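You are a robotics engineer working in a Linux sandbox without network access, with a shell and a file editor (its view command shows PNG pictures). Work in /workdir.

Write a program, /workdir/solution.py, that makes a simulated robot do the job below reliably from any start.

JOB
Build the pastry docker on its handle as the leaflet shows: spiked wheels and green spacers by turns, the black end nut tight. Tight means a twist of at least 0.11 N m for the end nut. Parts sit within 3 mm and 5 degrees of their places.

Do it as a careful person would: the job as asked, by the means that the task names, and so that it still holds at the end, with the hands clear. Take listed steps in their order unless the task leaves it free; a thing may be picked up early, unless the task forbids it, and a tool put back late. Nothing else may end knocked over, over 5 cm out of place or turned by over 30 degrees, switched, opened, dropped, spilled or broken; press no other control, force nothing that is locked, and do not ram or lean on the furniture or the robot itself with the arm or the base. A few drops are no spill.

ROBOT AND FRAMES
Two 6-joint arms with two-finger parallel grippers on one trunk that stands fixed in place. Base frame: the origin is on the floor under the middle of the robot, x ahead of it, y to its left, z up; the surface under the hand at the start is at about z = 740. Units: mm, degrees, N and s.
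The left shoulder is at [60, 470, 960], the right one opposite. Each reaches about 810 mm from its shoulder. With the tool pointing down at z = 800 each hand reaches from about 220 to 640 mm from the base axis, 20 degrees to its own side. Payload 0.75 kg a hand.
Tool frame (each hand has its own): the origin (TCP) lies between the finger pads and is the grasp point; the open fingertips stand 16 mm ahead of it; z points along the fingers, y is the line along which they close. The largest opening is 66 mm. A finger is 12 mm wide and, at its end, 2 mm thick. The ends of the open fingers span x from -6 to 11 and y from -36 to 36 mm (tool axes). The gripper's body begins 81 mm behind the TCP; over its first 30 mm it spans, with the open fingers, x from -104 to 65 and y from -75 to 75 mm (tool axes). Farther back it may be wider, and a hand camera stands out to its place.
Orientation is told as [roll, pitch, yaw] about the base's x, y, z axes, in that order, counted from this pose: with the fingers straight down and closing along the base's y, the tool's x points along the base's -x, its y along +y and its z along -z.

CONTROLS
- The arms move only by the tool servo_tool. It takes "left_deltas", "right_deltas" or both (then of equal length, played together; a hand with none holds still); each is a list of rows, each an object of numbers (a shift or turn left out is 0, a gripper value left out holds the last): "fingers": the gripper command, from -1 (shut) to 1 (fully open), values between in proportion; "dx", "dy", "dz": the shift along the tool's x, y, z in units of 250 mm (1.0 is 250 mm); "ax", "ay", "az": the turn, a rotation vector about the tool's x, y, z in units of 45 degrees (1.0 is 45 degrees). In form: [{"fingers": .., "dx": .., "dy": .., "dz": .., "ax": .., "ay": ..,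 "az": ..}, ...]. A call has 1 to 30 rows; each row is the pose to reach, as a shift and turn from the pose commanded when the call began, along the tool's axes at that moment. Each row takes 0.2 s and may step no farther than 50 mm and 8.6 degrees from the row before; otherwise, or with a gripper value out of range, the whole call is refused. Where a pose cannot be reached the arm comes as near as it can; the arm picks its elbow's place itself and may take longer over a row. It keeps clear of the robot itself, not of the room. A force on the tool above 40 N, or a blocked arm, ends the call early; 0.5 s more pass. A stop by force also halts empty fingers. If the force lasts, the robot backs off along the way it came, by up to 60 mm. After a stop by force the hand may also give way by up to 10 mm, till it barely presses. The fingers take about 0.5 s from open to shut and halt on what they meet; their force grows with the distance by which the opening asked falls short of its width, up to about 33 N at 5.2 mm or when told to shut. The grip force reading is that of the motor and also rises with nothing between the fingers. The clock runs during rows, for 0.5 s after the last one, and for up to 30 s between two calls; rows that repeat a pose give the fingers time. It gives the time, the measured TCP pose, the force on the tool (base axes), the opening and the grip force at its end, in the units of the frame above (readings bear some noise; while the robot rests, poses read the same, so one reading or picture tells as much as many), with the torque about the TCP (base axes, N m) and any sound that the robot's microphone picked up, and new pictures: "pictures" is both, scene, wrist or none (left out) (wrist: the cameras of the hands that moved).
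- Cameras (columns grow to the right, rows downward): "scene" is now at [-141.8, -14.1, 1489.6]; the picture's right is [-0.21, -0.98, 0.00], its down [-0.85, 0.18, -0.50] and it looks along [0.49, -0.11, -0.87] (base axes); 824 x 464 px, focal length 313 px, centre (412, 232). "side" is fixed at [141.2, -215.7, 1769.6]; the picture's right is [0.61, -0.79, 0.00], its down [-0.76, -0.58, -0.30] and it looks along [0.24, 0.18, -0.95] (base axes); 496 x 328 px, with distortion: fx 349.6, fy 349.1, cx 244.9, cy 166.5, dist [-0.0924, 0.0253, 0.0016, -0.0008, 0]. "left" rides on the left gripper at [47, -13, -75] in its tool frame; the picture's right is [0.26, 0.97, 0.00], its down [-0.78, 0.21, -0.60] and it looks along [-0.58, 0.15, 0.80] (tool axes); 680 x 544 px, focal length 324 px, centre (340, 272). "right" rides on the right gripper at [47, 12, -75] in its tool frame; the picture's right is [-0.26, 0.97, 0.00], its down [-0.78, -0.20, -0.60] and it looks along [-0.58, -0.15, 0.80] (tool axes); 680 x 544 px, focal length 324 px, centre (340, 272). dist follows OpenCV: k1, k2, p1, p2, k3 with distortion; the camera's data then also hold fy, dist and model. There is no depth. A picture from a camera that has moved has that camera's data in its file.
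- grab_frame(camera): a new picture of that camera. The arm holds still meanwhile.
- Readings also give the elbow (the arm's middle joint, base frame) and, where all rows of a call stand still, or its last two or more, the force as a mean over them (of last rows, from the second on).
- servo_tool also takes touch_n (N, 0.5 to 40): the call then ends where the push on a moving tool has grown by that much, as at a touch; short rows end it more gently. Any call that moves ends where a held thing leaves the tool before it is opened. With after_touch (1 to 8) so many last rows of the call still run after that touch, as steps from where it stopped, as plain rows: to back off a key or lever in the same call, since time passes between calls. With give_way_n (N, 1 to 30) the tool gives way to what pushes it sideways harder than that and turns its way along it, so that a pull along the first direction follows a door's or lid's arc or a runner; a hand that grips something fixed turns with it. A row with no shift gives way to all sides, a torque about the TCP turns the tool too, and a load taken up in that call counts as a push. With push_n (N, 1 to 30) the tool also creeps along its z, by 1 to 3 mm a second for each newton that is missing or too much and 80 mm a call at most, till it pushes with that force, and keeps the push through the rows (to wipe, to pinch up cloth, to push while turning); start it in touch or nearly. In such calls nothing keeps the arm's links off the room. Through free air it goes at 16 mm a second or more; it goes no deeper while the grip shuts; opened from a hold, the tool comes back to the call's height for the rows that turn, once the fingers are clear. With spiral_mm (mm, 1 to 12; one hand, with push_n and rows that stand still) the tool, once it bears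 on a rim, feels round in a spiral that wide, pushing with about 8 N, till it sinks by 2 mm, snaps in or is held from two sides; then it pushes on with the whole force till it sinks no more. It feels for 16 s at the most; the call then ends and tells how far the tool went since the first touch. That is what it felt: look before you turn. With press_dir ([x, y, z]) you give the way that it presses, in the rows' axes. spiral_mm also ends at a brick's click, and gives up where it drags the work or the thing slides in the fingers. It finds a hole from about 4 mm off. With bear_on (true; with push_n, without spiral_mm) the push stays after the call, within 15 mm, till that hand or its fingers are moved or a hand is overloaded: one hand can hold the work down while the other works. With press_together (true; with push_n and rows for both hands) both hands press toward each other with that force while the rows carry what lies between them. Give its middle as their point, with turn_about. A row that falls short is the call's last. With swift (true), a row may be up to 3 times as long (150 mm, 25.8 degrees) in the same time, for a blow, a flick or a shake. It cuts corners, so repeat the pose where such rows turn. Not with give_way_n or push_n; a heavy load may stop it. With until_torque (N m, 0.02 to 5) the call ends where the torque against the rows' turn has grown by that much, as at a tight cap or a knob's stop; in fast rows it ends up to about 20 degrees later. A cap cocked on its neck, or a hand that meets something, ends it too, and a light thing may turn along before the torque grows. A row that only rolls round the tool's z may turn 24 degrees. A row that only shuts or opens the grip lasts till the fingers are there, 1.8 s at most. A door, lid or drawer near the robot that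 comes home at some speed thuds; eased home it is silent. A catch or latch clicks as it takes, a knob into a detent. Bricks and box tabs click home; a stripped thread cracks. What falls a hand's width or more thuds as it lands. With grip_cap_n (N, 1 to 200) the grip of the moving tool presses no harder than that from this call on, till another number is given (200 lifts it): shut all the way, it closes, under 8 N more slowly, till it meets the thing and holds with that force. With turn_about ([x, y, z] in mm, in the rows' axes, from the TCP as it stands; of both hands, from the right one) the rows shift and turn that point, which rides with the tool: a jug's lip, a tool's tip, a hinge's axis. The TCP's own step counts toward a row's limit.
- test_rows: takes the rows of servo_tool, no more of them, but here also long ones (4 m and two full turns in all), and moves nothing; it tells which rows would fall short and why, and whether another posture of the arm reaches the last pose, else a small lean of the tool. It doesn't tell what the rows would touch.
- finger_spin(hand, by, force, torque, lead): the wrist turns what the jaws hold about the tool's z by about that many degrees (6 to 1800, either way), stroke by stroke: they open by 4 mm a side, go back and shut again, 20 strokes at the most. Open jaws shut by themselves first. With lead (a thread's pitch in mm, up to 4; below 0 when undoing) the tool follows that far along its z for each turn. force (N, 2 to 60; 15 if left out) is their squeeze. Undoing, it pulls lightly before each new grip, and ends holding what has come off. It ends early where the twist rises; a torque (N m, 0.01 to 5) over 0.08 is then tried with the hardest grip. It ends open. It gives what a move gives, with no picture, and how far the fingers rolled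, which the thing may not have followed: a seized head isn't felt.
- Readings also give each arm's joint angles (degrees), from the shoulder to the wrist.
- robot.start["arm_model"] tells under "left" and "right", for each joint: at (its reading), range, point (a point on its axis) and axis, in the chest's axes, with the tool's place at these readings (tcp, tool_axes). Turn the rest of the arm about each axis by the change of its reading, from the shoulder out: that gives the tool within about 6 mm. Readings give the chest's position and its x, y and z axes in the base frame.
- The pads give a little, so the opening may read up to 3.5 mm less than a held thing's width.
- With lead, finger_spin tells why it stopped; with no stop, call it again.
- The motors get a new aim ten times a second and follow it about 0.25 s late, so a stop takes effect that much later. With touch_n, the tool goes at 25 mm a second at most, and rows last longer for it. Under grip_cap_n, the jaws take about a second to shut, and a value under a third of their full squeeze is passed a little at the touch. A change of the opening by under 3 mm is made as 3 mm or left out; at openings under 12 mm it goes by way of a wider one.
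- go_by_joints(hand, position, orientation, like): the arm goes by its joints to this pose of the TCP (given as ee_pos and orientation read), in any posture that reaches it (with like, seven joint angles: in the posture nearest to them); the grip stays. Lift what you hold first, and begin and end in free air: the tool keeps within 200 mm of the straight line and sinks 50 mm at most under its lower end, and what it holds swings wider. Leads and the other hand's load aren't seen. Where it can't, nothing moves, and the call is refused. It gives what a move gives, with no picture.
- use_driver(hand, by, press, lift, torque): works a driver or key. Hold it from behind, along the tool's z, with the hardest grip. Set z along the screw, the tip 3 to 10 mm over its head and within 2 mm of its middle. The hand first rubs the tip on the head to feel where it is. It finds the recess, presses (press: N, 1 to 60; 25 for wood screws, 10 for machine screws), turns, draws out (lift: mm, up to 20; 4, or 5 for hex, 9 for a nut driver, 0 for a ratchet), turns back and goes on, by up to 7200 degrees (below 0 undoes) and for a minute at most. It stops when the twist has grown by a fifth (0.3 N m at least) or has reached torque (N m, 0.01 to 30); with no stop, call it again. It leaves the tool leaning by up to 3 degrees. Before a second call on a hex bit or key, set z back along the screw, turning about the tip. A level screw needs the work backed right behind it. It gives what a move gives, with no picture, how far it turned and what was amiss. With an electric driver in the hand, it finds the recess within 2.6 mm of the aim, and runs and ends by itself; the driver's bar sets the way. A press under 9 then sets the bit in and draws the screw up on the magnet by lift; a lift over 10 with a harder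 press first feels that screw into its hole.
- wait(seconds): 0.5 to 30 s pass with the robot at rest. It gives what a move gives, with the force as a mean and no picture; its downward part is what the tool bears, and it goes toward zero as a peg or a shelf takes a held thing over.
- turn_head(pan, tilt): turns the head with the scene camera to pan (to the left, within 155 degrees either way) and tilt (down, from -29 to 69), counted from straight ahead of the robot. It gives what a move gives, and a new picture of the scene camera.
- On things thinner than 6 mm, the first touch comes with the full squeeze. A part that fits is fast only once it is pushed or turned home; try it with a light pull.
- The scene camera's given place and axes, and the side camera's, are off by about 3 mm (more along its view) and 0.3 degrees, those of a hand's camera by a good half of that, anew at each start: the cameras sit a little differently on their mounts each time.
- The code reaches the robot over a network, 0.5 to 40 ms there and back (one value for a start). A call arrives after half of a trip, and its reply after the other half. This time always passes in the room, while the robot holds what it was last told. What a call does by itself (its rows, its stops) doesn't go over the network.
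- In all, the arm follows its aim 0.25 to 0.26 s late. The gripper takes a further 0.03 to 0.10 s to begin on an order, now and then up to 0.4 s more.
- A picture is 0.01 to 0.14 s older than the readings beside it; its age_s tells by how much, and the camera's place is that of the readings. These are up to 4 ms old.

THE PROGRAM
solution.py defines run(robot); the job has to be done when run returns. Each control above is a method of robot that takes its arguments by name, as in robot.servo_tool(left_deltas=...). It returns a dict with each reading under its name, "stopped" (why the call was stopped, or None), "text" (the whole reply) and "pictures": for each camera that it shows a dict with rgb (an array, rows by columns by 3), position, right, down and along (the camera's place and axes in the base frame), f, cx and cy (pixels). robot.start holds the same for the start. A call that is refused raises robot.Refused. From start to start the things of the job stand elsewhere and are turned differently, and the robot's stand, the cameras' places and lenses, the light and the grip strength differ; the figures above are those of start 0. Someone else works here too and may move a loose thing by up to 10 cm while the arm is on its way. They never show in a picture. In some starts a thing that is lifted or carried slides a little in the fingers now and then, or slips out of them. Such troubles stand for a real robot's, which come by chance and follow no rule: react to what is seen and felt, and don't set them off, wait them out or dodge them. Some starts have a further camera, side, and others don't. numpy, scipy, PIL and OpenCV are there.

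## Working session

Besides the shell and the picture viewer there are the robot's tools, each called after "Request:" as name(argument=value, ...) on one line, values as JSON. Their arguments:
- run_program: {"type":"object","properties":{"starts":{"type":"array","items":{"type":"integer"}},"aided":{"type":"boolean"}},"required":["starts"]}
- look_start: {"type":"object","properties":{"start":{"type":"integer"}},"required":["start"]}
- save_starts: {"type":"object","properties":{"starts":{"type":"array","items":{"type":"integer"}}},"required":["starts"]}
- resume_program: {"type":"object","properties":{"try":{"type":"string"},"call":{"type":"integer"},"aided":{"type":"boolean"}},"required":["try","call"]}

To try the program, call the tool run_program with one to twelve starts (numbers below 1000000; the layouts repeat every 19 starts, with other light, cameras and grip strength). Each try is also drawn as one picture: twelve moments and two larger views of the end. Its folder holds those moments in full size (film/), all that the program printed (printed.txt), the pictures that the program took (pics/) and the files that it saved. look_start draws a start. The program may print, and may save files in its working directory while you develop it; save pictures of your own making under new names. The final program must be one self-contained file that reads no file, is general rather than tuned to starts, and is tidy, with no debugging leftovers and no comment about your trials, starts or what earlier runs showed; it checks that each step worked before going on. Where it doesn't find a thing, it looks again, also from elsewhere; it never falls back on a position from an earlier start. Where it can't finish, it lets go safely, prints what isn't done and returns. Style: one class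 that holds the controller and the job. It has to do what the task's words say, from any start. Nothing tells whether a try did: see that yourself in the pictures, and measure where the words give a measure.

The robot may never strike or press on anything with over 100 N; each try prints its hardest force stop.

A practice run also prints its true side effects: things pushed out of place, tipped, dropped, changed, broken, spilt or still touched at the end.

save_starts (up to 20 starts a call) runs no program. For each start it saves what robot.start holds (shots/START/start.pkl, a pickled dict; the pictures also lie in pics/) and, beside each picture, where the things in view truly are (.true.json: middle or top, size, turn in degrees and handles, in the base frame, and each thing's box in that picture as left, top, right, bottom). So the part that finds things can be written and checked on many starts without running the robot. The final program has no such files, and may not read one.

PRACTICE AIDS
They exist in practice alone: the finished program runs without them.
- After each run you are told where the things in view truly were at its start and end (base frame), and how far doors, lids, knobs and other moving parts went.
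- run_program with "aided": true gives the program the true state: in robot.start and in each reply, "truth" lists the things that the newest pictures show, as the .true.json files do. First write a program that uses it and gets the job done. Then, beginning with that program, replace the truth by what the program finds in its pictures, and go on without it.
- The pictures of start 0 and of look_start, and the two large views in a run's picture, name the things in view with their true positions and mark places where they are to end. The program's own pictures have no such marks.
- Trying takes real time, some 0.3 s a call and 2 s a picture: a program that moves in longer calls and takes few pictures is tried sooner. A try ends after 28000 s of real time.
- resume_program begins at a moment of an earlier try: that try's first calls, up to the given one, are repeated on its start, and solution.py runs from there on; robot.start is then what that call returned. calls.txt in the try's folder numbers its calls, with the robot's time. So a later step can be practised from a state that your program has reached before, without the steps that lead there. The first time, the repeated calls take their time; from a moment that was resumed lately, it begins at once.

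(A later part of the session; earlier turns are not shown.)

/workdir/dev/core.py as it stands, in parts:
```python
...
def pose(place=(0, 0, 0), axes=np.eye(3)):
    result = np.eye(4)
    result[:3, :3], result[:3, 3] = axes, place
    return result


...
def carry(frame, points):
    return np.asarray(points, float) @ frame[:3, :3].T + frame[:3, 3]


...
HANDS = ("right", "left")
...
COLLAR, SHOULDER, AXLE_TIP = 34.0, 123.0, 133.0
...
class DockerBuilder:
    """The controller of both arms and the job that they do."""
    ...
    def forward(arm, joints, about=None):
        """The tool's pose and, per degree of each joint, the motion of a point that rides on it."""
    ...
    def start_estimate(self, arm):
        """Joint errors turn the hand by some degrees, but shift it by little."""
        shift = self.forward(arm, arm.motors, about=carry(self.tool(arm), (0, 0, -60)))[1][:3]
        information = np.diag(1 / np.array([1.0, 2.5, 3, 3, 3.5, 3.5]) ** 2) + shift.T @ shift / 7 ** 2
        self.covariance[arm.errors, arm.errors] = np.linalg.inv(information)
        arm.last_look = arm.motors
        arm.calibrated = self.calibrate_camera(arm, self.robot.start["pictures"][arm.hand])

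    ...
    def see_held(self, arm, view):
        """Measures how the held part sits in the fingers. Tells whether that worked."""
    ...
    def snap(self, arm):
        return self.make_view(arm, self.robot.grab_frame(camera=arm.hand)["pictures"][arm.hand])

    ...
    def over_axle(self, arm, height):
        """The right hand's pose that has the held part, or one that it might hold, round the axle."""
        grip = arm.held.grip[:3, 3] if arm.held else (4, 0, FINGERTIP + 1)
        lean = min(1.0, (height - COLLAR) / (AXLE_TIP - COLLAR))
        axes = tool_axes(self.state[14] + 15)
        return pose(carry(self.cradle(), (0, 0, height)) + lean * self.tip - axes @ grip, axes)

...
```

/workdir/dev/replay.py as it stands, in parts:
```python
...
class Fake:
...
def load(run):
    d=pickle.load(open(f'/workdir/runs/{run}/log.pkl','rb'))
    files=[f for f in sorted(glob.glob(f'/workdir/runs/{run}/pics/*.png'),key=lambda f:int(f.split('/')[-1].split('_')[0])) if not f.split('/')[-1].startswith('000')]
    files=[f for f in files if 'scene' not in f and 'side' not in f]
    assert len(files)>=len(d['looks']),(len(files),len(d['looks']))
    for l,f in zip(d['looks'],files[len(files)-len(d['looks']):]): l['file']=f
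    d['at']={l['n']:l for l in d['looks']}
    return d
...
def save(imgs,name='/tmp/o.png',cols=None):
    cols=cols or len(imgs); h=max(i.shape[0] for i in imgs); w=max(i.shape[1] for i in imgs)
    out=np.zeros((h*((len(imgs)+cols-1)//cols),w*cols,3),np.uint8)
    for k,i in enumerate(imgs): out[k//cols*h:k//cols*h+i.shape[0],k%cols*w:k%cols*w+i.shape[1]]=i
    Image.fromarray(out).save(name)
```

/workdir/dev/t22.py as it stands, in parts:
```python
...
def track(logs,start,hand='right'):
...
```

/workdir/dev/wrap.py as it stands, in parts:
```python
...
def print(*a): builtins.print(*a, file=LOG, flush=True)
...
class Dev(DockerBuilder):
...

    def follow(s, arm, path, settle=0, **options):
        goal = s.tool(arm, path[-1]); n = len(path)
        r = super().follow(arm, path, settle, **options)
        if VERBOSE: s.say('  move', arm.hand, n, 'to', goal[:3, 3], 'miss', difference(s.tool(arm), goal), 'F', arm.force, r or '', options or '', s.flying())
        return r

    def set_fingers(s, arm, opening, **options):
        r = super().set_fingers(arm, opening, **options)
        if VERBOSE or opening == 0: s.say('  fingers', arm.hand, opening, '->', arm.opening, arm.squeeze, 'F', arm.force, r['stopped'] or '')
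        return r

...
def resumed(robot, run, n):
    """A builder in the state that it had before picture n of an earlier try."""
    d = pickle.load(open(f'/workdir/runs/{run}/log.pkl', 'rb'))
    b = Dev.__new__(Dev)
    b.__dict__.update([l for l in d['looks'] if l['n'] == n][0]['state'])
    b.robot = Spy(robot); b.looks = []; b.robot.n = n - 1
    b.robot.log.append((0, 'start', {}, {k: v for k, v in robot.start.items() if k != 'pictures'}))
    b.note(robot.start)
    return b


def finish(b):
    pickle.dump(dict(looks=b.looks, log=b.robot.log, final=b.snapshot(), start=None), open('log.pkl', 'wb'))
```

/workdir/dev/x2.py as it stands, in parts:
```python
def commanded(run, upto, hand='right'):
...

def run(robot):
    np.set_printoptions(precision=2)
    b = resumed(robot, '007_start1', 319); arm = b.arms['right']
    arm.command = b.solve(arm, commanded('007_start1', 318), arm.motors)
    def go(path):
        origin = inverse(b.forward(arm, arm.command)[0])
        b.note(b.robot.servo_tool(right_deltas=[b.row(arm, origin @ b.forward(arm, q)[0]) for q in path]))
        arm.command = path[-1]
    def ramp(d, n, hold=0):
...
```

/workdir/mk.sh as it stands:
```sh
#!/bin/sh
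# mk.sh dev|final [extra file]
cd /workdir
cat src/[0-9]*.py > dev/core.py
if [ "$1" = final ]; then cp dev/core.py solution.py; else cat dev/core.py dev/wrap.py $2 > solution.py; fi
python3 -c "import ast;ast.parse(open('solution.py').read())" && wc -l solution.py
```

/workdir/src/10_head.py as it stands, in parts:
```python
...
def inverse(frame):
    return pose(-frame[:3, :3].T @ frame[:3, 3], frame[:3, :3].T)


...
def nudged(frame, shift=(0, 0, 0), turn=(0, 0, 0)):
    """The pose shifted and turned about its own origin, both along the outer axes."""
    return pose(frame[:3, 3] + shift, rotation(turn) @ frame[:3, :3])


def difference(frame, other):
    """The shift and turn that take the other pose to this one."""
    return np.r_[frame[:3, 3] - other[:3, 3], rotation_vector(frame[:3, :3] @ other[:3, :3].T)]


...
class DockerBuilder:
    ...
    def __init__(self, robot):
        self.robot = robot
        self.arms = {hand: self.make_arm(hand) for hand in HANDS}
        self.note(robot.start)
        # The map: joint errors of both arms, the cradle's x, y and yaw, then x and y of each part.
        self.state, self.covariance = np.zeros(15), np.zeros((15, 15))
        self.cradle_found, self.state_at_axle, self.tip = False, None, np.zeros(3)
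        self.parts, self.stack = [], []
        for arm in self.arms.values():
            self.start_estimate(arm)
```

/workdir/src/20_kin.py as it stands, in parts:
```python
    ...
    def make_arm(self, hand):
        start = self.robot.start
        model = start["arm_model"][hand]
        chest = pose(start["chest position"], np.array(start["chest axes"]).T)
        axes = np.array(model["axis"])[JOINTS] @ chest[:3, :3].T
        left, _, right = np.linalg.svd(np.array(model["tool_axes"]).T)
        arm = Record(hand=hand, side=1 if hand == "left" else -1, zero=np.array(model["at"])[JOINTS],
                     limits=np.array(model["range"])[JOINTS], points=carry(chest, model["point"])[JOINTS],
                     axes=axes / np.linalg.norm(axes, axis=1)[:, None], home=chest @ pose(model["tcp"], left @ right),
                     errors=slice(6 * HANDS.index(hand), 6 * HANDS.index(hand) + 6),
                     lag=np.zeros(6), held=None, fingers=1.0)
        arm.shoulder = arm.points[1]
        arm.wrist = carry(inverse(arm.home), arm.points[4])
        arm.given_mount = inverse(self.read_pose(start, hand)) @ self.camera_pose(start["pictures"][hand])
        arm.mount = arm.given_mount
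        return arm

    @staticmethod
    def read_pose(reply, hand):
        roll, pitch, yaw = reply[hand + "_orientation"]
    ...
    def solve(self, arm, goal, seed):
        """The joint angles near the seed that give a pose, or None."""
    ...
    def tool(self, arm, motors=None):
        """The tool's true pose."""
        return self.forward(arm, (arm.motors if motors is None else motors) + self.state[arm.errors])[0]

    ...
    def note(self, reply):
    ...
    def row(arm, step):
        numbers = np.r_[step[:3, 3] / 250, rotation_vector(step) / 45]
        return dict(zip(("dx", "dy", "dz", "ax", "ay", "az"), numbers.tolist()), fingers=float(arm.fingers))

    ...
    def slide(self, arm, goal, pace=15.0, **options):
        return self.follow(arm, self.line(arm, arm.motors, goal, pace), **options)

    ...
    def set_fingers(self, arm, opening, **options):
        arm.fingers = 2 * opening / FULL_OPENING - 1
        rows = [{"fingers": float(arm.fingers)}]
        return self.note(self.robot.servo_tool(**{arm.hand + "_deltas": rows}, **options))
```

```bash
cd /workdir && cat > dev/t23.py <<'E'
from t22 import *
d=pickle.load(open('runs/007_start1/log.pkl','rb')); e=pickle.load(open('runs/009_start1/log.pkl','rb'))
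b=DockerBuilder(Fake(d['start'])); arm=b.arms['right']
logs=[l for l in d['log'] if l[0]<=318]+[l for l in e['log'] if l[1]=='servo_tool']
o=track(logs,d['start'])
o=[x for x in o if x.n>318]
for x in o:
    J=b.forward(arm,x.q)[1]; j=np.abs(x.dc).argmax(); other=x.dq.copy(); other[j]=0
    print(x.n,x.rows,f'j{j+1} {x.dc[j]:+.2f}','dq',x.dq,'cart of others',J@other)
print(J)
E
python3 dev/t23.py | sed 's/  */ /g' | awk 'NR<=64 || NR>100'
```

```text
319 3 j2 -7.00 dq [-0.15 -4.53 -0.76 0.23 0.21 -0.14] cart of others [ 2.31 1.98 4.08 0.56 -0.21 -0.06]
324 3 j1 +3.00 dq [ 2.64 -0.04 -0.24 -0.12 -0. -0.14] cart of others [ 1.04 0.68 1.6 0.14 -0.28 0.17]
328 3 j1 -3.00 dq [-2.67 -0.09 0.04 0.11 -0.01 -0.3 ] cart of others [-0.36 0.12 0.5 0.1 0.01 0.27]
332 8 j1 +3.00 dq [ 2.85 -0.28 0.28 -0.15 -0.59 0.35] cart of others [ 0.88 0.27 1.01 0.38 -0.44 -0.34]
336 8 j1 -3.00 dq [-2.8 -0.04 0.08 0.17 0.26 -0.33] cart of others [-1.27 -0.6 -0.2 -0.13 0.29 0.3 ]
340 3 j1 +3.00 dq [ 2.54 0.04 -0.06 0.07 0.1 0.02] cart of others [-0.21 0.09 0. -0.02 0.1 -0.04]
344 3 j1 -3.00 dq [-2.63 -0.04 0.05 0.1 -0.07 -0.17] cart of others [-0.22 0.22 0.1 0.1 0.01 0.14]
348 1 j1 +0.12 dq [-0. 0.01 -0.01 -0.01 -0. 0.1 ] cart of others [ 0.07 0.03 0. 0. -0. -0.1 ]
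349 1 j1 +0.12 dq [0. 0. 0. 0. 0. 0.] cart of others [0. 0. 0. 0. 0. 0.]
350 1 j1 +0.12 dq [ 0.13 -0.01 -0.01 0.06 0.09 0.12] cart of others [-0.31 -0.07 0.1 -0.01 0.1 -0.13]
351 1 j1 +0.12 dq [ 0.17 0.03 -0.05 -0.02 0.01 0.18] cart of others [ 0.17 0.1 -0. 0. -0. -0.17]
352 1 j1 +0.12 dq [ 0.37 -0.03 0.05 -0.37 0.03 -0.02] cart of others [ 0.66 -1.06 -0.1 -0.27 -0.23 0.11]
353 1 j1 +0.12 dq [ 0.01 -0. 0.01 0.14 -0. 0.07] cart of others [-0.36 0.27 0. 0.09 0.11 -0.1 ]
354 1 j1 +0.12 dq [ 0.15 0.04 -0.04 -0.02 -0.01 0.16] cart of others [ 0.16 0.11 -0.1 0. -0. -0.15]
355 1 j1 +0.12 dq [ 0.03 0.01 -0.04 0.04 0.05 -0.38] cart of others [-0.08 0.12 0.1 0. -0. 0.37]
356 1 j1 +0.12 dq [ 0.03 0. -0. 0.07 0.08 0.01] cart of others [-0.33 -0.04 0. -0.01 0.1 -0.03]
357 1 j1 +0.12 dq [ 0.17 0. -0. 0. 0. -0.03] cart of others [-0.01 0.01 0. 0. 0. 0.03]
358 1 j1 +0.12 dq [ 0.15 -0.03 0.07 -0.02 -0.04 0.15] cart of others [-0.06 -0.16 -0.1 0. 0. -0.15]
359 1 j1 +0.12 dq [ 0.31 -0.21 0.08 -0.22 -0.23 0.15] cart of others [ 0.86 -0.08 1.4 0.15 -0.38 -0.1 ]
360 1 j1 +0.12 dq [ 0.14 0.04 -0.06 0.01 0.02 -0.06] cart of others [ 0.11 0.17 -0. 0. 0. 0.06]
361 1 j1 +0.12 dq [ 0.05 0.01 -0.01 -0.01 0. 0.06] cart of others [ 0.05 0.02 -0. 0. 0. -0.05]
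362 3 j1 -1.68 dq [-1.43 -0.03 0.05 0.03 -0.16 -0.15] cart of others [ 0.15 0.28 0. 0.11 -0.09 0.14]
363 3 j2 +4.20 dq [-0.2 2.53 -0.01 0.03 0.03 -0.04] cart of others [ 1.14 -1.05 0.03 -0. 0.03 -0.16]
367 3 j2 -4.20 dq [-0.02 -2.06 -0.1 -0.04 0.04 -0.06] cart of others [ 0.45 0.06 0.5 0.02 -0.07 0.05]
371 8 j2 +4.20 dq [-0. 1.92 -0. -0.02 -0. -0.05] cart of others [ 0.08 -0.04 0.02 -0.01 -0.02 0.05]
375 8 j2 -4.20 dq [-0.04 -2.18 0.08 0.18 0.2 -0.13] cart of others [-0.93 -0.62 -0.49 -0.1 0.31 0.05]
379 3 j2 +4.20 dq [ 0.05 1.82 0.02 -0.1 -0.16 0.11] cart of others [ 0.21 0.38 -0.09 0.04 -0.15 -0.04]
383 3 j2 -4.20 dq [-0.07 -1.73 0.1 0.09 -0.06 -0.04] cart of others [ 0.01 -0.36 -0.5 0.03 0.09 -0.06]
387 1 j2 +0.30 dq [0. 0. 0. 0. 0. 0.] cart of others [0. 0. 0. 0. 0. 0.]
388 1 j2 +0.30 dq [0. 0. 0. 0. 0. 0.] cart of others [0. 0. 0. 0. 0. 0.]
389 1 j2 +0.30 dq [ 0. 0.01 0.01 0. -0.02 -0. ] cart of others [ 0. 0. -0.06 0. -0. -0. ]
390 1 j2 +0.30 dq [ 0.05 0.05 -0.08 -0.24 0.09 0.13] cart of others [ 0.31 -0.19 0.37 -0.15 -0.15 -0.01]
391 1 j2 +0.30 dq [-0.01 0.01 -0.01 0.15 0.01 -0.05] cart of others [-0.3 0.3 0.09 0.1 0.1 0. ]
392 1 j2 +0.30 dq [-0. -0. -0. -0. 0. 0.] cart of others [ 0. -0. 0. -0. 0. -0.]
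393 1 j2 +0.30 dq [-0.03 0.13 0. 0.09 -0.2 -0.07] cart of others [ 0.43 0.53 0.08 0.2 -0.08 0. ]
394 1 j2 +0.30 dq [ 0. 0.14 -0.08 0.06 0.15 -0. ] cart of others [-0.27 0.04 0.37 -0.02 0.09 -0. ]
395 1 j2 +0.30 dq [ 0.05 0.57 -0.01 -0.05 0.29 0. ] cart of others [-0.85 -0.54 -0.02 -0.24 0.15 0.08]
396 1 j2 +0.30 dq [-0.03 -0.05 0.14 -0.04 -0.44 -0.05] cart of others [ 0.89 0.38 -0.59 0.2 -0.24 0.01]
397 1 j2 +0.30 dq [-0. 0.29 -0.08 -0.09 -0.01 0.03] cart of others [ 0.49 0.1 0.39 0.01 -0.11 -0.01]
398 1 j2 +0.30 dq [-0.01 0.23 -0.09 0.14 0.01 -0.05] cart of others [-0.03 0.58 0.5 0.15 0.05 -0. ]
399 1 j2 +0.30 dq [ 0.01 0.48 0.14 -0.03 0.09 -0.07] cart of others [-0.64 -0.81 -0.77 -0.2 0.12 0.09]
400 1 j2 +0.30 dq [ 0.01 0.3 -0.07 -0. -0.24 0.1 ] cart of others [ 0.72 0.94 0.41 0.23 -0.2 -0.1 ]
401 3 j2 -4.20 dq [-0.01 -2.09 -0.08 -0.05 0.33 -0.02] cart of others [-0.34 -0.72 0.31 -0.22 0.13 0.04]
402 3 j3 +3.00 dq [-0.01 -0.14 2.47 0.1 0.02 -0.09] cart of others [-0.15 0.16 1.12 0.15 -0.01 0.05]
406 3 j3 -3.00 dq [ 0.02 -0.07 -1.99 -0.08 0.06 0.4 ] cart of others [-0.03 -0.22 0.51 -0.03 -0.02 -0.36]
410 8 j3 +3.00 dq [ 0.08 -0.05 1.96 -0.02 -0.15 0.12] cart of others [-0.1 0.79 0.42 0.14 -0.13 -0.04]
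414 8 j3 -3.00 dq [-0.04 -0.04 -2.12 0.09 0.32 -0.09] cart of others [-0.69 -0.86 0.21 -0.16 0.25 0.04]
418 3 j3 +3.00 dq [ 0.04 -0.02 2.47 -0.17 -0.41 0.11] cart of others [ 1.16 0.89 0.2 0.21 -0.4 -0.04]
422 3 j3 -3.00 dq [-0. -0.02 -2.1 0.01 0.07 0.05] cart of others [-0.18 -0.14 0.13 -0.03 0.05 -0.05]
426 1 j3 +0.12 dq [-0. -0.01 -0.02 -0. 0.03 0. ] cart of others [-0.08 -0.09 0.07 -0.02 0.02 -0. ]
427 1 j3 +0.12 dq [-0.01 -0.01 0.03 0.01 -0.16 -0.02] cart of others [ 0.38 0.39 0.14 0.13 -0.11 0. ]
428 1 j3 +0.12 dq [-0.04 0.01 -0.01 0.08 -0.07 -0.07] cart of others [ 0.17 0.16 -0.05 0.09 0.02 0. ]
429 1 j3 +0.12 dq [ 0.01 0.01 -0.03 -0.01 0.16 0.02] cart of others [-0.38 -0.39 -0.14 -0.13 0.11 -0. ]
430 1 j3 +0.12 dq [0. 0. 0. 0. 0. 0.] cart of others [0. 0. 0. 0. 0. 0.]
431 1 j3 +0.12 dq [ 0. 0.01 0.02 0. -0.03 -0. ] cart of others [ 0.08 0.09 -0.07 0.02 -0.02 0. ]
432 1 j3 +0.12 dq [ 0. -0. 0. 0. -0. 0.] cart of others [-0. 0. 0. 0. 0. -0.]
433 1 j3 +0.12 dq [-0.02 -0.03 0.25 -0. -0.08 -0.02] cart of others [ 0.31 0.12 0.26 0.08 -0.08 -0. ]
434 1 j3 +0.12 dq [ 0.05 0.01 0.15 -0.09 0.05 0.09] cart of others [-0.22 -0.05 -0.09 -0.1 -0.02 -0.01]
435 1 j3 +0.12 dq [-0.03 -0. 0.02 0.07 0.06 -0.05] cart of others [-0.14 -0.13 -0. 0. 0.09 -0. ]
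436 1 j3 +0.12 dq [-0.02 -0.23 0.65 0. -0.27 -0.03] cart of others [ 0.8 0.69 1.95 0.37 -0.34 -0. ]
437 1 j3 +0.12 dq [ 0.03 0.02 -0.02 -0.08 0.06 0.06] cart of others [-0.16 -0.17 -0.2 -0.11 0. -0. ]
438 1 j3 +0.12 dq [0. 0. 0. 0. 0. 0.] cart of others [0. 0. 0. 0. 0. 0.]
439 1 j3 +0.12 dq [-0.02 0.03 0.22 0.07 -0.03 -0.04] cart of others [ 0.03 0.13 -0.21 0.05 0.04 -0. ]
440 3 j3 -1.68 dq [-0.02 0.03 -1.25 0.05 0.23 -0.05] cart of others [-0.54 -0.61 -0.32 -0.17 0.2 0.03]
513 1 j5 +0.12 dq [ 0.01 0.01 -0.03 -0.1 0.51 -0.03] cart of others [ 0.3 -0.08 0.07 -0.05 -0.09 0.06]
514 1 j5 +0.12 dq [-0.02 -0. 0. 0. -0. -0.02] cart of others [ 0.1 -0.1 -0. -0. 0. 0. ]
515 1 j5 +0.12 dq [ 0. -0. 0. -0.01 -0.01 0.11] cart of others [-0.02 -0.02 -0. -0. 0. -0.1 ]
516 1 j5 +0.12 dq [0. 0. 0. 0. 0. 0.] cart of others [0. 0. 0. 0. 0. 0.]
517 1 j5 +0.12 dq [ 0. -0.01 0.04 -0.18 0.38 0.08] cart of others [ 0.29 -0.52 -0.18 -0.14 -0.1 -0.03]
518 3 j5 -1.68 dq [ 0.05 0.01 -0.03 0.14 -1.18 0.02] cart of others [-0.55 0.67 0.11 0.11 0.09 -0.01]
[[-6.28 -0.18 -3.18 -2.41 -2.33 -0. ]
 [ 5.29 -0.21 -3.63 2.17 -2.57 -0. ]
 [ 0. -8.21 -5.43 0.15 -0.37 -0. ]
 [ 0. -0.75 -0.75 0.64 -0.74 0.04]
 [ 0. 0.66 0.66 0.73 0.67 0.11]
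 [ 1. 0. -0. -0.26 0.05 -0.99]]
```

```bash
cd /workdir && cat > dev/t24.py <<'E'
from t22 import *
for run in ('006_start0','007_start0','007_start1'):
  d=pickle.load(open(f'runs/{run}/log.pkl','rb'))
  for hand in HANDS:
    o=[x for x in track(d['log'],d['start'],hand) if x.rows and np.abs(x.F[2])<9]
    print(run,hand,len(o))
    for j in range(6):
        t=''
        for s in (-1,1):
            v=[(x.lag[j],np.hypot(x.p[0]-60,x.p[1]-(470 if hand=='left' else -470))) for x in o if x.way[j]==s and x.dq[j]*s>0.6]
            v=np.array(v)
            if len(v)>2: t+=f'  {s:+d}: n={len(v):3d} med {np.median(v[:,0]):+.2f} sd {v[:,0].std():.2f} slope/100mm {100*np.polyfit(v[:,1],v[:,0],1)[0]:+.2f}'
        print('  j',j+1,t)
E
python3 dev/t24.py
```

```text
006_start0 right 39
  j 1   -1: n=  5 med -0.10 sd 0.09 slope/100mm -0.08  +1: n=  4 med +0.12 sd 0.11 slope/100mm +0.14
  j 2   -1: n=  4 med -1.54 sd 0.40 slope/100mm -0.49  +1: n= 16 med +0.59 sd 0.18 slope/100mm -0.15
  j 3   -1: n=  6 med -0.23 sd 0.24 slope/100mm +0.11  +1: n=  8 med +0.59 sd 0.18 slope/100mm +0.20
  j 4   -1: n=  4 med -0.27 sd 0.22 slope/100mm +0.03  +1: n=  4 med -0.15 sd 0.27 slope/100mm +0.05
  j 5   -1: n= 17 med -0.55 sd 0.17 slope/100mm -0.11  +1: n=  6 med +0.18 sd 0.28 slope/100mm -0.16
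  j 6   -1: n=  8 med +0.19 sd 0.26 slope/100mm -0.08  +1: n=  4 med +0.23 sd 0.09 slope/100mm -0.18
006_start0 left 5
  j 1 
  j 2 
  j 3 
  j 4 
  j 5 
  j 6 
007_start0 right 147
  j 1   -1: n= 18 med -0.07 sd 0.08 slope/100mm -0.02  +1: n= 18 med +0.20 sd 0.06 slope/100mm +0.01
  j 2   -1: n= 33 med -1.83 sd 0.54 slope/100mm -0.52  +1: n= 57 med +0.45 sd 0.25 slope/100mm -0.22
  j 3   -1: n= 26 med +0.03 sd 0.37 slope/100mm +0.42  +1: n= 57 med +0.55 sd 0.32 slope/100mm +0.15
  j 4   -1: n= 20 med -0.24 sd 0.28 slope/100mm +0.27  +1: n= 18 med -0.24 sd 0.23 slope/100mm +0.03
  j 5   -1: n= 72 med -0.45 sd 0.31 slope/100mm -0.17  +1: n= 30 med -0.06 sd 0.27 slope/100mm -0.25
  j 6   -1: n= 25 med +0.14 sd 0.21 slope/100mm -0.03  +1: n= 26 med +0.34 sd 0.22 slope/100mm -0.10
007_start0 left 41
  j 1   -1: n=  6 med +0.19 sd 0.16 slope/100mm -0.09  +1: n=  7 med +0.22 sd 0.06 slope/100mm +0.09
  j 2   -1: n= 15 med -1.89 sd 0.74 slope/100mm -0.52  +1: n= 16 med +0.69 sd 0.14 slope/100mm -0.14
  j 3   -1: n= 14 med -0.37 sd 0.26 slope/100mm +0.32  +1: n= 10 med +0.21 sd 0.24 slope/100mm +0.09
  j 4   -1: n=  5 med -0.35 sd 0.27 slope/100mm +0.18  +1: n=  6 med +0.02 sd 0.33 slope/100mm +0.26
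  j 5   -1: n= 19 med -0.29 sd 0.32 slope/100mm -0.12  +1: n= 14 med -0.02 sd 0.18 slope/100mm -0.20
  j 6   -1: n= 10 med -0.05 sd 0.20 slope/100mm -0.05  +1: n=  9 med +0.31 sd 0.23 slope/100mm -0.11
007_start1 right 184
  j 1   -1: n= 18 med -0.04 sd 0.23 slope/100mm -0.08  +1: n= 21 med +0.08 sd 0.16 slope/100mm -0.07
  j 2   -1: n= 44 med -1.57 sd 0.59 slope/100mm -0.52  +1: n= 69 med +0.59 sd 0.35 slope/100mm -0.25
  j 3   -1: n= 38 med -0.33 sd 0.73 slope/100mm +0.28  +1: n= 61 med +0.54 sd 0.44 slope/100mm +0.30
  j 4   -1: n= 21 med -0.05 sd 0.38 slope/100mm +0.25  +1: n= 23 med -0.04 sd 0.32 slope/100mm +0.14
  j 5   -1: n= 80 med -0.29 sd 0.35 slope/100mm -0.22  +1: n= 45 med +0.11 sd 0.31 slope/100mm -0.12
  j 6   -1: n= 39 med -0.10 sd 0.31 slope/100mm -0.17  +1: n= 32 med +0.09 sd 0.30 slope/100mm -0.10
007_start1 left 38
  j 1   -1: n=  5 med +0.36 sd 0.40 slope/100mm -0.39  +1: n= 10 med +0.14 sd 0.12 slope/100mm -0.03
  j 2   -1: n= 14 med -1.73 sd 0.64 slope/100mm -0.44  +1: n= 17 med +0.46 sd 0.41 slope/100mm -0.44
  j 3   -1: n= 12 med +0.03 sd 0.56 slope/100mm +0.95  +1: n= 10 med +0.40 sd 0.41 slope/100mm +0.13
  j 4   -1: n=  8 med -0.35 sd 0.28 slope/100mm +0.12  +1: n=  8 med -0.24 sd 0.19 slope/100mm +0.09
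  j 5   -1: n= 18 med -0.46 sd 0.35 slope/100mm -0.16  +1: n= 13 med -0.07 sd 0.31 slope/100mm +0.03
  j 6   -1: n= 10 med +0.05 sd 0.21 slope/100mm -0.02  +1: n=  9 med +0.32 sd 0.36 slope/100mm -0.16
```

```bash
cd /workdir && ls runs/008_start1/pics runs/007_start1/pics | tail -12; python3 - <<'E'
from PIL import Image
import glob
a=Image.open('runs/007_start1/pics/362_right.png'); b=Image.open('runs/007_start1/pics/365_right.png')
o=Image.new('RGB',(1500,750))
for k,i in enumerate((a,b)): o.paste(i.crop((215,150,465,400)).resize((750,750),Image.BICUBIC),(750*k,0))
o.save('/tmp/o.png')
E
```

```text
365_right.json
365_right.png
368_right.json
368_right.png
371_right.json
371_right.png

runs/008_start1/pics:
360_right.json
360_right.png
391_right.json
391_right.png
```

View /tmp/o.png

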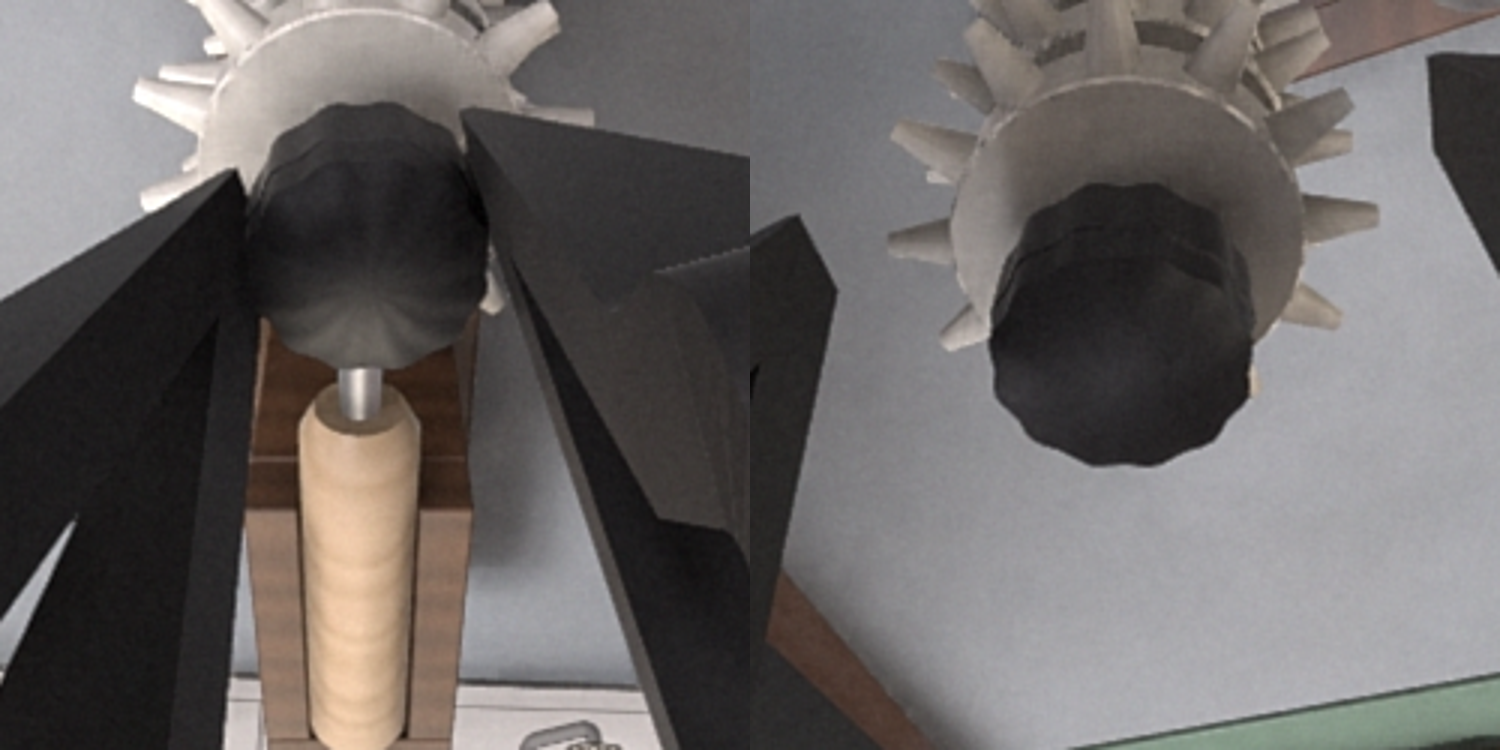

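```bash
cd /workdir && cat > dev/t25.py <<'E'
from t22 import *
rows=[]
for run in ('006_start0','007_start0','007_start1'):
  d=pickle.load(open(f'runs/{run}/log.pkl','rb')); b=DockerBuilder(Fake(d['start']))
  for hand in HANDS:
    arm=b.arms[hand]
    for x in track(d['log'],d['start'],hand):
        if x.rows and abs(x.F[2])<9:
            T,J=b.forward(arm,x.q); w=carry(T,arm.wrist); Jw=b.forward(arm,x.q,about=w)[1]
            rows.append((x,-np.degrees(Jw[2,1]),-np.degrees(Jw[2,2]),x.q))
for j in range(6):
  for s in (-1,1):
    v=[(x.lag[j],r2,r3) for x,r2,r3,q in rows if x.way[j]==s and x.dq[j]*s>0.6]; v=np.array(v)
    for cols in ((),(1,),(2,),(1,2)):
        A=np.c_[np.ones(len(v)),(v[:,list(cols)]-np.array([0,450,310])[list(cols)])/100]; wgt=np.ones(len(v))
        for _ in range(10):
            k=np.linalg.lstsq(A*wgt[:,None],v[:,0]*wgt,rcond=None)[0]; r=v[:,0]-A@k; wgt=1/np.sqrt(1+(r/0.3)**2)
        if j in(1,2) or not cols: print('j',j+1,s,len(v),cols,k,'mad',(1.48*np.median(np.abs(r))).round(2), v[:,1:].min(0),v[:,1:].max(0))
E
python3 dev/t25.py
```

```text
j 1 -1 54 () [-0.04] mad 0.13 [231.81 190.41] [579.59 293.36]
j 1 1 61 () [0.15] mad 0.11 [295.39 192.4 ] [589.11 299.33]
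j 2 -1 112 () [-1.72] mad 0.5 [231.81 168.57] [579.59 300.  ]
j 2 -1 112 (1,) [-1.6  -0.52] mad 0.24 [231.81 168.57] [579.59 300.  ]
j 2 -1 112 (2,) [-2.   -0.62] mad 0.38 [231.81 168.57] [579.59 300.  ]
j 2 -1 112 (1, 2) [-1.55 -0.53  0.11] mad 0.23 [231.81 168.57] [579.59 300.  ]
j 2 1 177 () [0.55] mad 0.23 [293.87 157.99] [589.11 299.33]
j 2 1 177 (1,) [ 0.59 -0.18] mad 0.21 [293.87 157.99] [589.11 299.33]
j 2 1 177 (2,) [ 0.44 -0.23] mad 0.23 [293.87 157.99] [589.11 299.33]
j 2 1 177 (1, 2) [ 0.55 -0.15 -0.08] mad 0.2 [293.87 157.99] [589.11 299.33]
j 3 -1 98 () [-0.18] mad 0.38 [333.57 190.41] [589.11 300.  ]
j 3 -1 98 (1,) [-0.22  0.25] mad 0.39 [333.57 190.41] [589.11 300.  ]
j 3 -1 98 (2,) [-0.14  0.09] mad 0.37 [333.57 190.41] [589.11 300.  ]
j 3 -1 98 (1, 2) [-0.27  0.27 -0.15] mad 0.4 [333.57 190.41] [589.11 300.  ]
j 3 1 148 () [0.51] mad 0.24 [231.81 156.04] [578.07 293.36]
j 3 1 148 (1,) [0.54 0.14] mad 0.23 [231.81 156.04] [578.07 293.36]
j 3 1 148 (2,) [0.53 0.03] mad 0.24 [231.81 156.04] [578.07 293.36]
j 3 1 148 (1, 2) [ 0.53  0.14 -0.03] mad 0.24 [231.81 156.04] [578.07 293.36]
j 4 -1 60 () [-0.24] mad 0.34 [243.78 160.85] [579.43 295.07]
j 4 1 61 () [-0.15] mad 0.32 [231.81 168.57] [572.89 299.33]
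j 5 -1 208 () [-0.4] mad 0.31 [231.81 157.99] [579.7  295.07]
j 5 1 110 () [0.03] mad 0.27 [237.48 168.57] [579.59 300.  ]
j 6 -1 94 () [0.04] mad 0.27 [235.89 169.29] [579.59 295.07]
j 6 1 81 () [0.21] mad 0.23 [231.81 160.85] [589.11 299.33]
```

```bash
cd /workdir && python3 - <<'E'
import re
p='src/20_kin.py'; s=open(p).read()
a=s.index('    def follow('); b=s.index('    @staticmethod\n    def row(')
s=s[:a]+'''    def lead(self, arm, motors, way):
        """By how much the command has to be ahead of each joint to move it one way (1, -1) or leave it (0)."""
        reach = np.linalg.norm((carry(self.forward(arm, motors)[0], arm.wrist) - arm.shoulder)[:2])
        back, forth = FRICTION + FRICTION_BY_REACH * (reach - 450) / 100
        return (forth + back + way * (forth - back)) / 2 + arm.trim

    def send(self, arm, commands, **options):
        """Commands a list of motor angles, one row each where that is allowed. Returns why it stopped, or None."""
        origin, last, steps = inverse(self.forward(arm, arm.command)[0]), np.eye(4), []
        for command in commands:
            step = origin @ self.forward(arm, command)[0]
            gap = difference(step, last)
            widest = 23.5 if np.abs(gap[:3]).max() < 0.01 and np.abs(command - arm.command)[:5].max() == 0 else 8.4
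            count = int(max(np.linalg.norm(gap[:3]) / 48, np.linalg.norm(gap[3:]) / widest)) + 1
            steps += [nudged(last, gap[:3] * k / count, gap[3:] * k / count) for k in range(1, count + 1)]
            last = step
        origin = np.eye(4)
        for first in range(0, len(steps), 30):
            rows = [self.row(arm, inverse(origin) @ step) for step in steps[first:first + 30]]
            origin = steps[first + len(rows) - 1]
            if self.note(self.robot.servo_tool(**{arm.hand + "_deltas": rows}, **options))["stopped"]:
                arm.command = arm.motors
                return self.reply["stopped"]
        arm.command = commands[-1]
        return None

    def follow(self, arm, path, settle=0, **options):
        """Drives the motors through a list of angles, leading every joint by its friction."""
        reached, way, commands = arm.motors, np.zeros(6), []
        for goal in path:
            turning = np.abs(goal - reached) > 0.05
            way, reached = np.where(turning, np.sign(goal - reached), way), np.where(turning, goal, reached)
            commands.append(reached + self.lead(arm, reached, way))
        stopped = self.send(arm, commands + commands[-1:] * settle, **options)
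        if not stopped:
            arm.trim = np.clip(arm.trim + 0.4 * np.clip(reached - arm.motors, -0.6, 0.6), -1, 1)
        return stopped

'''+s[b:]
s=s.replace("lag=np.zeros(6), held=None","trim=np.zeros(6), held=None")
s=s.replace('''        return self.note(self.robot.servo_tool(**{arm.hand + "_deltas": rows}, **options))
''','''        if self.note(self.robot.servo_tool(**{arm.hand + "_deltas": rows}, **options))["stopped"]:
            arm.command = arm.motors
''')
open(p,'w').write(s)
p='src/10_head.py'; s=open(p).read()
s=re.sub(r'DEAD_BAND = .*\n','''# How far friction leaves each joint behind its command, turning back and forth, and per 100 mm of reach.
FRICTION = np.array([[-0.04, -1.6, -0.2, -0.28, -0.4, 0.0], [0.15, 0.59, 0.54, -0.08, 0.05, 0.22]])
FRICTION_BY_REACH = np.array([[0, -0.52, 0.2, 0, 0, 0], [0, -0.18, 0.14, 0, 0, 0]])
''',s)
s=s.replace("            self.start_estimate(arm)","            arm.command = arm.motors\n            self.start_estimate(arm)")
open(p,'w').write(s)
p='dev/wrap.py'; s=open(p).read()
s=s.replace("arm.force, r['stopped'] or '')\n        return r","arm.force, s.reply['stopped'] or '')\n        return r")
s=s.replace("    b.note(robot.start)\n    return b","""    b.note(robot.start)
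    for hand, arm in b.arms.items():
        if not hasattr(arm, 'command'):
            arm.command = b.solve(arm, commanded(run, n - 1, hand), arm.motors); arm.trim = np.zeros(6)
    return b""")
x=open('dev/x2.py').read()
s+=x[:x.index('def run(')]
open('dev/wrap.py','w').write(s)
E
cat > dev/x3.py <<'E'

def run(robot):
    global VERBOSE
    VERBOSE = False
    np.set_printoptions(precision=2)
    b = resumed(robot, '007_start1', 319); arm = b.arms['right']
    rng = np.random.default_rng(0)
    try:
        home = nudged(b.tool(arm), (0, 0, 12))
        for trial in range(14):
            goal = nudged(home, np.r_[rng.normal(0, 3, 2), 0])
            b.slide(arm, goal, 6)
            text = ''
            for k in range(8):
                miss = difference(b.tool(arm), goal); text += ' ' + str(np.round(miss[:3], 1))
                if np.hypot(*miss[:2]) < 0.5 and abs(miss[2]) < 1.5: break
                b.slide(arm, goal, 6)
            before = b.tool(arm)
            if trial % 2:
                b.follow(arm, [arm.motors + np.eye(6)[1] * 0.55])
            else:
                b.slide(arm, nudged(before, (0, 0, -4.5)), 3)
            print(trial, text, '| tilt', miss[3:], '| down', difference(b.tool(arm), before)[:3], 'trim', arm.trim)
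    except Exception:
        print(traceback.format_exc())
    finish(b)
E
./mk.sh dev dev/x3.py
```

```text
1159 solution.py
```

Request:
resume_program(try="007_start1", call=318, aided=true)

```text
start 1: the program ran to its end; ended at 453 s after 78 calls; force stops 0; side effects: docker nut is still touched; picture: runs/010_start1/film.png
truly, at the start (base frame, mm): spiked wheel middle [250.0, -32.0, 745.0], turned -128.0 degrees; green spacer middle [291.0, -214.0, 745.0], turned 69.0 degrees; spiked wheel middle [336.0, 144.0, 745.0], turned -43.0 degrees; green spacer middle [339.0, -227.0, 745.0], turned -13.0 degrees; spiked wheel middle [428.0, 5.0, 745.0], turned -111.0 degrees; green spacer middle [510.0, -212.0, 745.0], turned 87.0 degrees; spiked wheel middle [451.0, 119.0, 745.0], turned -16.0 degrees; green spacer middle [238.0, -252.0, 745.0], turned 126.0 degrees; spiked wheel middle [531.0, 45.0, 745.0], turned -87.0 degrees; end nut middle [433.0, -223.0, 748.0], turned -71.0 degrees; docker handle middle [444.0, -118.0, 812.0], turned -95.0 degrees; large thumb nut middle [358.0, 331.0, 748.0], turned -95.0 degrees; docker leaflet middle [715.0, -142.0, 873.0], turned -98.0 degrees; screw spindle middle [480.0, 351.0, 774.0], turned -95.0 degrees; large thumb nut middle [363.0, 391.0, 748.0], turned -95.0 degrees
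truly, at the end (base frame, mm): spiked wheel middle [361.0, -111.0, 779.0], turned -126.0 degrees; spiked wheel middle [361.0, -112.0, 838.0], turned -39.0 degrees; spiked wheel middle [361.0, -111.0, 799.0], turned -94.0 degrees; spiked wheel middle [361.0, -111.0, 819.0], turned -5.0 degrees; spiked wheel middle [361.0, -112.0, 858.0], turned -66.0 degrees; end nut middle [359.0, -118.0, 892.0], turned -65.0 degrees; docker handle middle [445.0, -118.0, 812.0], turned -95.0 degrees; large thumb nut middle [358.0, 331.0, 748.0], turned -95.0 degrees; large thumb nut middle [363.0, 391.0, 748.0], turned -95.0 degrees; screw spindle middle [480.0, 351.0, 774.0], turned -95.0 degrees; press bridge middle [319.0, 525.0, 749.0], turned -95.0 degrees; spindle block middle [480.0, 351.0, 757.0], turned -95.0 degrees; press stand middle [455.0, 533.0, 820.0], turned -95.0 degrees; docker leaflet middle [715.0, -142.0, 873.0], turned -98.0 degrees; brass sieve cup middle [368.0, 691.0, 751.0], turned -95.0 degrees; wooden tin lid middle [344.0, -532.0, 760.0], turned -95.0 degrees
```

```bash
cd /workdir; cat $(ls -d runs/* | tail -1)/log.txt | sed 's/  */ /g' | cut -c1-400
```

```text
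0 [ 0. -0.4 0.6] | tilt [-0.12 -0.04 -0.1 ] | down [ 1.45 1.65 -3.8 ] trim [-0.02 -0.05 0.19 0.1 -0.05 -0.07]
1 [-0.7 -0.7 -0.6] [-1.6 -0.2 -0.4] [-1.5 -0.3 -1.1] [-0. -0.2 -0.3] | tilt [ 0.06 0.09 -0.2 ] | down [-0. -0.41 -4.08] trim [-0.11 0.08 -0.19 0.09 0.09 -0.31]
2 [ 0.6 -0.3 1.4] [-0.1 -0.4 0.7] | tilt [-0. -0.13 0.01] | down [ 0.15 0.42 -3.92] trim [-0.08 0.24 -0.23 0.1 0.15 -0.18]
3 [-0.3 -0.3 -1.5] | tilt [-0.37 0.23 -0.03] | down [-0.02 -0.22 -5.2 ] trim [-0.08 0.06 -0.1 0.1 -0. -0.19]
4 [0.9 0.4 1.6] [-0.6 0.2 0.8] [-0.2 -1.2 -1.8] [0.4 0.1 2.3] [-0.4 -0.3 0.4] | tilt [-0.02 -0.01 0.13] | down [ 0.06 0.11 -4.81] trim [-0.1 0.21 -0.09 0.16 -0.07 -0.25]
5 [-0. -1.8 -3.2] [-0.1 0. 2.4] [-0.2 0.5 -2.5] [-0.4 0.8 -1.1] [ 0.3 -1. -0.8] [1.3 0. 0.3] [0.9 0.4 0.2] [ 0. -0.3 0.1] | tilt [-0.02 -0.03 0.11] | down [-0.21 -0.52 -4.1 ] trim [ 0.01 0.11 -0.3 0.15 0.3 -0.03]
6 [-0. 1. 1.7] [ 0.5 -0.3 0.5] [ 0.3 -0.9 0.3] [ 0.1 -0.8 0.3] [0.6 0.7 0.4] [ 0. 0.3 -0.5] | tilt [ 0.01 -0.05 -0.06] | down [ 0.24 0.93 -5.92] trim [ 0.07 0.03 -0.05 0.12 0.17 -0.1 ]
7 [-1.8 -0.2 -0.4] [-0.4 -1.3 -0.7] [ 0.2 -1. -1.4] [0.1 0.4 0.2] | tilt [ 0.1 -0.11 0.03] | down [-0.31 0.09 -3.99] trim [ 0.05 0.13 -0.35 0.09 0.34 -0.14]
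8 [-0.2 -1.6 -1.7] [ 1.5 -0. 1.2] [1.2 0.5 1.7] [-0.1 0.7 -0.6] [-0.2 0.9 0.1] [-0.1 0.7 0.7] [-1.9 0.5 0.6] [ 0.1 -0.3 -0.3] | tilt [-0.18 0.36 -0. ] | down [-0.04 -0.15 -4.09] trim [-0. 0.07 -0.07 0.16 0.08 -0.03]
9 [-1.2 -1.1 -0.5] [-0.4 0.2 0.1] | tilt [-0.03 0.06 -0.12] | down [-0.59 -0.74 -5.29] trim [-0.01 0.07 -0.16 0.16 -0.02 -0.13]
10 [ 1. -0.5 1.4] [ 0.5 -0.6 -0.9] [ 0.3 -0.9 1.1] [0.8 0.9 0.9] [0.8 0.9 0.8] [-0.8 0.8 0.1] [-0.7 0.3 -0.2] [-0.5 0.1 0.1] | tilt [0.07 0.07 0.09] | down [-0.23 -0.76 -4.18] trim [ 0.1 0.31 -0.3 0.16 0.2 -0. ]
11 [-0.2 0.8 0.6] [-0.7 0.7 0.9] [-0.7 0.7 0.9] [ 0. 0.6 -0.4] [-0.4 -0.1 -0.5] | tilt [-0.02 0.06 -0.09] | down [-0.4 -0.82 -5.18] trim [-0.08 0.27 -0.22 0.19 0.16 -0.12]
12 [ 0.5 -0.9 -0.8] [1.2 0.2 0.6] [-1. -2.1 -2.5] [-0.6 -0.5 1.3] [-0.2 0.3 -1.6] [-0.6 -0.6 -0.7] [0.1 0. 0.7] | tilt [-0.03 -0.02 -0.01] | down [ 0.06 1.54 -4.71] trim [-0.02 0.18 -0.34 0.21 0.15 -0.13]
13 [1.8 1.5 1.2] [ 0.5 -0.3 1.2] [-0.1 -0.2 -1. ] | tilt [ 0.07 0.1 -0.07] | down [-0.51 -0.82 -5.98] trim [ 0.03 0.11 -0.22 0.18 0.22 -0.1 ]
```

```bash
cd /workdir && cat > dev/x4.py <<'E'

def run(robot):
    np.set_printoptions(precision=2)
    b = resumed(robot, '007_start1', 319); arm = b.arms['right']
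    try:
        b.see_held(arm, b.snap(arm))
        home = b.over_axle(arm, AXLE_TIP + 5)
        for dx in (0, 16, 22, 30, 38, 22, 0):
            b.slide(arm, home @ pose((-dx, 0, 0)), 8, settle=1)
            view = b.snap(arm); b.see_held(arm, view)
    except Exception:
        print(traceback.format_exc())
    finish(b)
E
./mk.sh dev dev/x4.py
```

```text
1146 solution.py
```

Request:
resume_program(try="007_start1", call=318, aided=true)

```text
start 1: the program ran to its end; ended at 399 s after 15 calls; force stops 0; side effects: docker nut is still touched; picture: runs/011_start1/film.png
truly, at the start (base frame, mm): spiked wheel middle [250.0, -32.0, 745.0], turned -128.0 degrees; green spacer middle [291.0, -214.0, 745.0], turned 69.0 degrees; spiked wheel middle [336.0, 144.0, 745.0], turned -43.0 degrees; green spacer middle [339.0, -227.0, 745.0], turned -13.0 degrees; spiked wheel middle [428.0, 5.0, 745.0], turned -111.0 degrees; green spacer middle [510.0, -212.0, 745.0], turned 87.0 degrees; spiked wheel middle [451.0, 119.0, 745.0], turned -16.0 degrees; green spacer middle [238.0, -252.0, 745.0], turned 126.0 degrees; spiked wheel middle [531.0, 45.0, 745.0], turned -87.0 degrees; end nut middle [433.0, -223.0, 748.0], turned -71.0 degrees; docker handle middle [444.0, -118.0, 812.0], turned -95.0 degrees; large thumb nut middle [358.0, 331.0, 748.0], turned -95.0 degrees; docker leaflet middle [715.0, -142.0, 873.0], turned -98.0 degrees; screw spindle middle [480.0, 351.0, 774.0], turned -95.0 degrees; large thumb nut middle [363.0, 391.0, 748.0], turned -95.0 degrees
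truly, at the end (base frame, mm): spiked wheel middle [361.0, -111.0, 779.0], turned -126.0 degrees; spiked wheel middle [361.0, -112.0, 838.0], turned -39.0 degrees; spiked wheel middle [361.0, -111.0, 799.0], turned -94.0 degrees; spiked wheel middle [361.0, -111.0, 819.0], turned -5.0 degrees; spiked wheel middle [361.0, -112.0, 858.0], turned -66.0 degrees; end nut middle [361.0, -112.0, 888.0], turned -62.0 degrees; docker handle middle [445.0, -118.0, 812.0], turned -95.0 degrees; large thumb nut middle [358.0, 331.0, 748.0], turned -95.0 degrees; large thumb nut middle [363.0, 391.0, 748.0], turned -95.0 degrees; screw spindle middle [480.0, 351.0, 774.0], turned -95.0 degrees; press bridge middle [319.0, 525.0, 749.0], turned -95.0 degrees; spindle block middle [480.0, 351.0, 757.0], turned -95.0 degrees; press stand middle [455.0, 533.0, 820.0], turned -95.0 degrees; docker leaflet middle [715.0, -142.0, 873.0], turned -98.0 degrees; brass sieve cup middle [368.0, 691.0, 751.0], turned -95.0 degrees; wooden tin lid middle [344.0, -532.0, 760.0], turned -95.0 degrees
```

```bash
cd /workdir && R=$(ls -d runs/* | tail -1); cat $R/log.txt | sed 's/  */ /g' | cut -c1-300; python3 - $R <<'E'
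from PIL import Image
import glob,sys
f=sorted(glob.glob(sys.argv[1]+'/pics/*right.png'))[-7:-1]
o=Image.new('RGB',(1500,1200))
for k,i in enumerate(f): o.paste(Image.open(i).crop((230,0,480,300)).resize((500,600),Image.BICUBIC),(500*(k%3),600*(k//3)))
o.save('/tmp/o.png')
E
```

```text
[319 t=390] held True [ 0.17 0.03 17.2 ] change [-0.88 -0.25 1.42 1.46 -0.39 0.42] opening 23.4
[320 t=391] move right 1 to [ 360.89 -115.31 895.2 ] miss [ 0.16 0.33 0.5 -0.03 -0.08 -0.01] F [1.6 2.2 3.4] [360.0, -112.0, 887.0]
[321 t=391] held True [ 0.07 -0.05 17.36] change [-0.1 -0.08 0.16 0.59 0.19 -1.72] opening 23.4
[322 t=392] move right 2 to [ 376.65 -112.53 895.2 ] miss [-0.81 -0.54 -0.65 -0.3 0.02 0.12] F [-7. -8. -1.6] [375.0, -110.0, 886.0]
[323 t=392] held True [ 0.15 0.02 17.33] change [ 0.08 0.07 -0.03 0.2 1.28 0.42] opening 23.4
[324 t=393] move right 1 to [ 382.55 -111.49 895.2 ] miss [-0.37 -0.31 -0.78 -0.32 0.03 0.08] F [-7.9 -8.6 -1.1] [381.0, -109.0, 886.0]
[325 t=393] held True [ 0.09 0.01 17.45] change [-0.06 -0.01 0.12 -0.68 -0.1 1.28] opening 23.4
[326 t=394] move right 2 to [ 390.43 -110.1 895.2 ] miss [-0.63 0.57 -1.04 -0.13 -0.03 0.05] F [-1.3 -0.8 2.7] [389.0, -106.0, 885.0]
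[327 t=394] held True [-0.06 0.09 17.55] change [-0.16 0.08 0.1 -0.63 -1.3 -0.99] opening 23.4
[328 t=396] move right 2 to [ 398.31 -108.7 895.2 ] miss [-0.2 -0.76 0.1 0.16 -0.16 0.02] F [-8.2 -9.2 -1.7] [397.0, -106.0, 887.0]
[329 t=396] held True [ 0.06 0.08 17.29] change [ 0.13 -0.01 -0.26 0.25 -0.69 -0.69] opening 23.4
[330 t=397] move right 2 to [ 382.55 -111.49 895.2 ] miss [ 2.26 -0.83 2.23 0.38 -0.05 0.18] F [9.6 8.7 0.4] [384.0, -109.0, 888.0]
[331 t=397] held True [-0.03 -0.06 17.44] change [-0.09 -0.13 0.14 1. 0.17 0.04] opening 23.4
[332 t=398] move right 4 to [ 360.89 -115.31 895.2 ] miss [ 0.76 -0.15 1.72 0.12 -0.38 -0.3 ] F [8. 8.3 0.1] [361.0, -112.0, 888.0]
[333 t=398] held True [ 0.12 -0.05 17.25] change [ 0.15 0. -0.19 0.29 0.26 -1.1 ] opening 23.4
```

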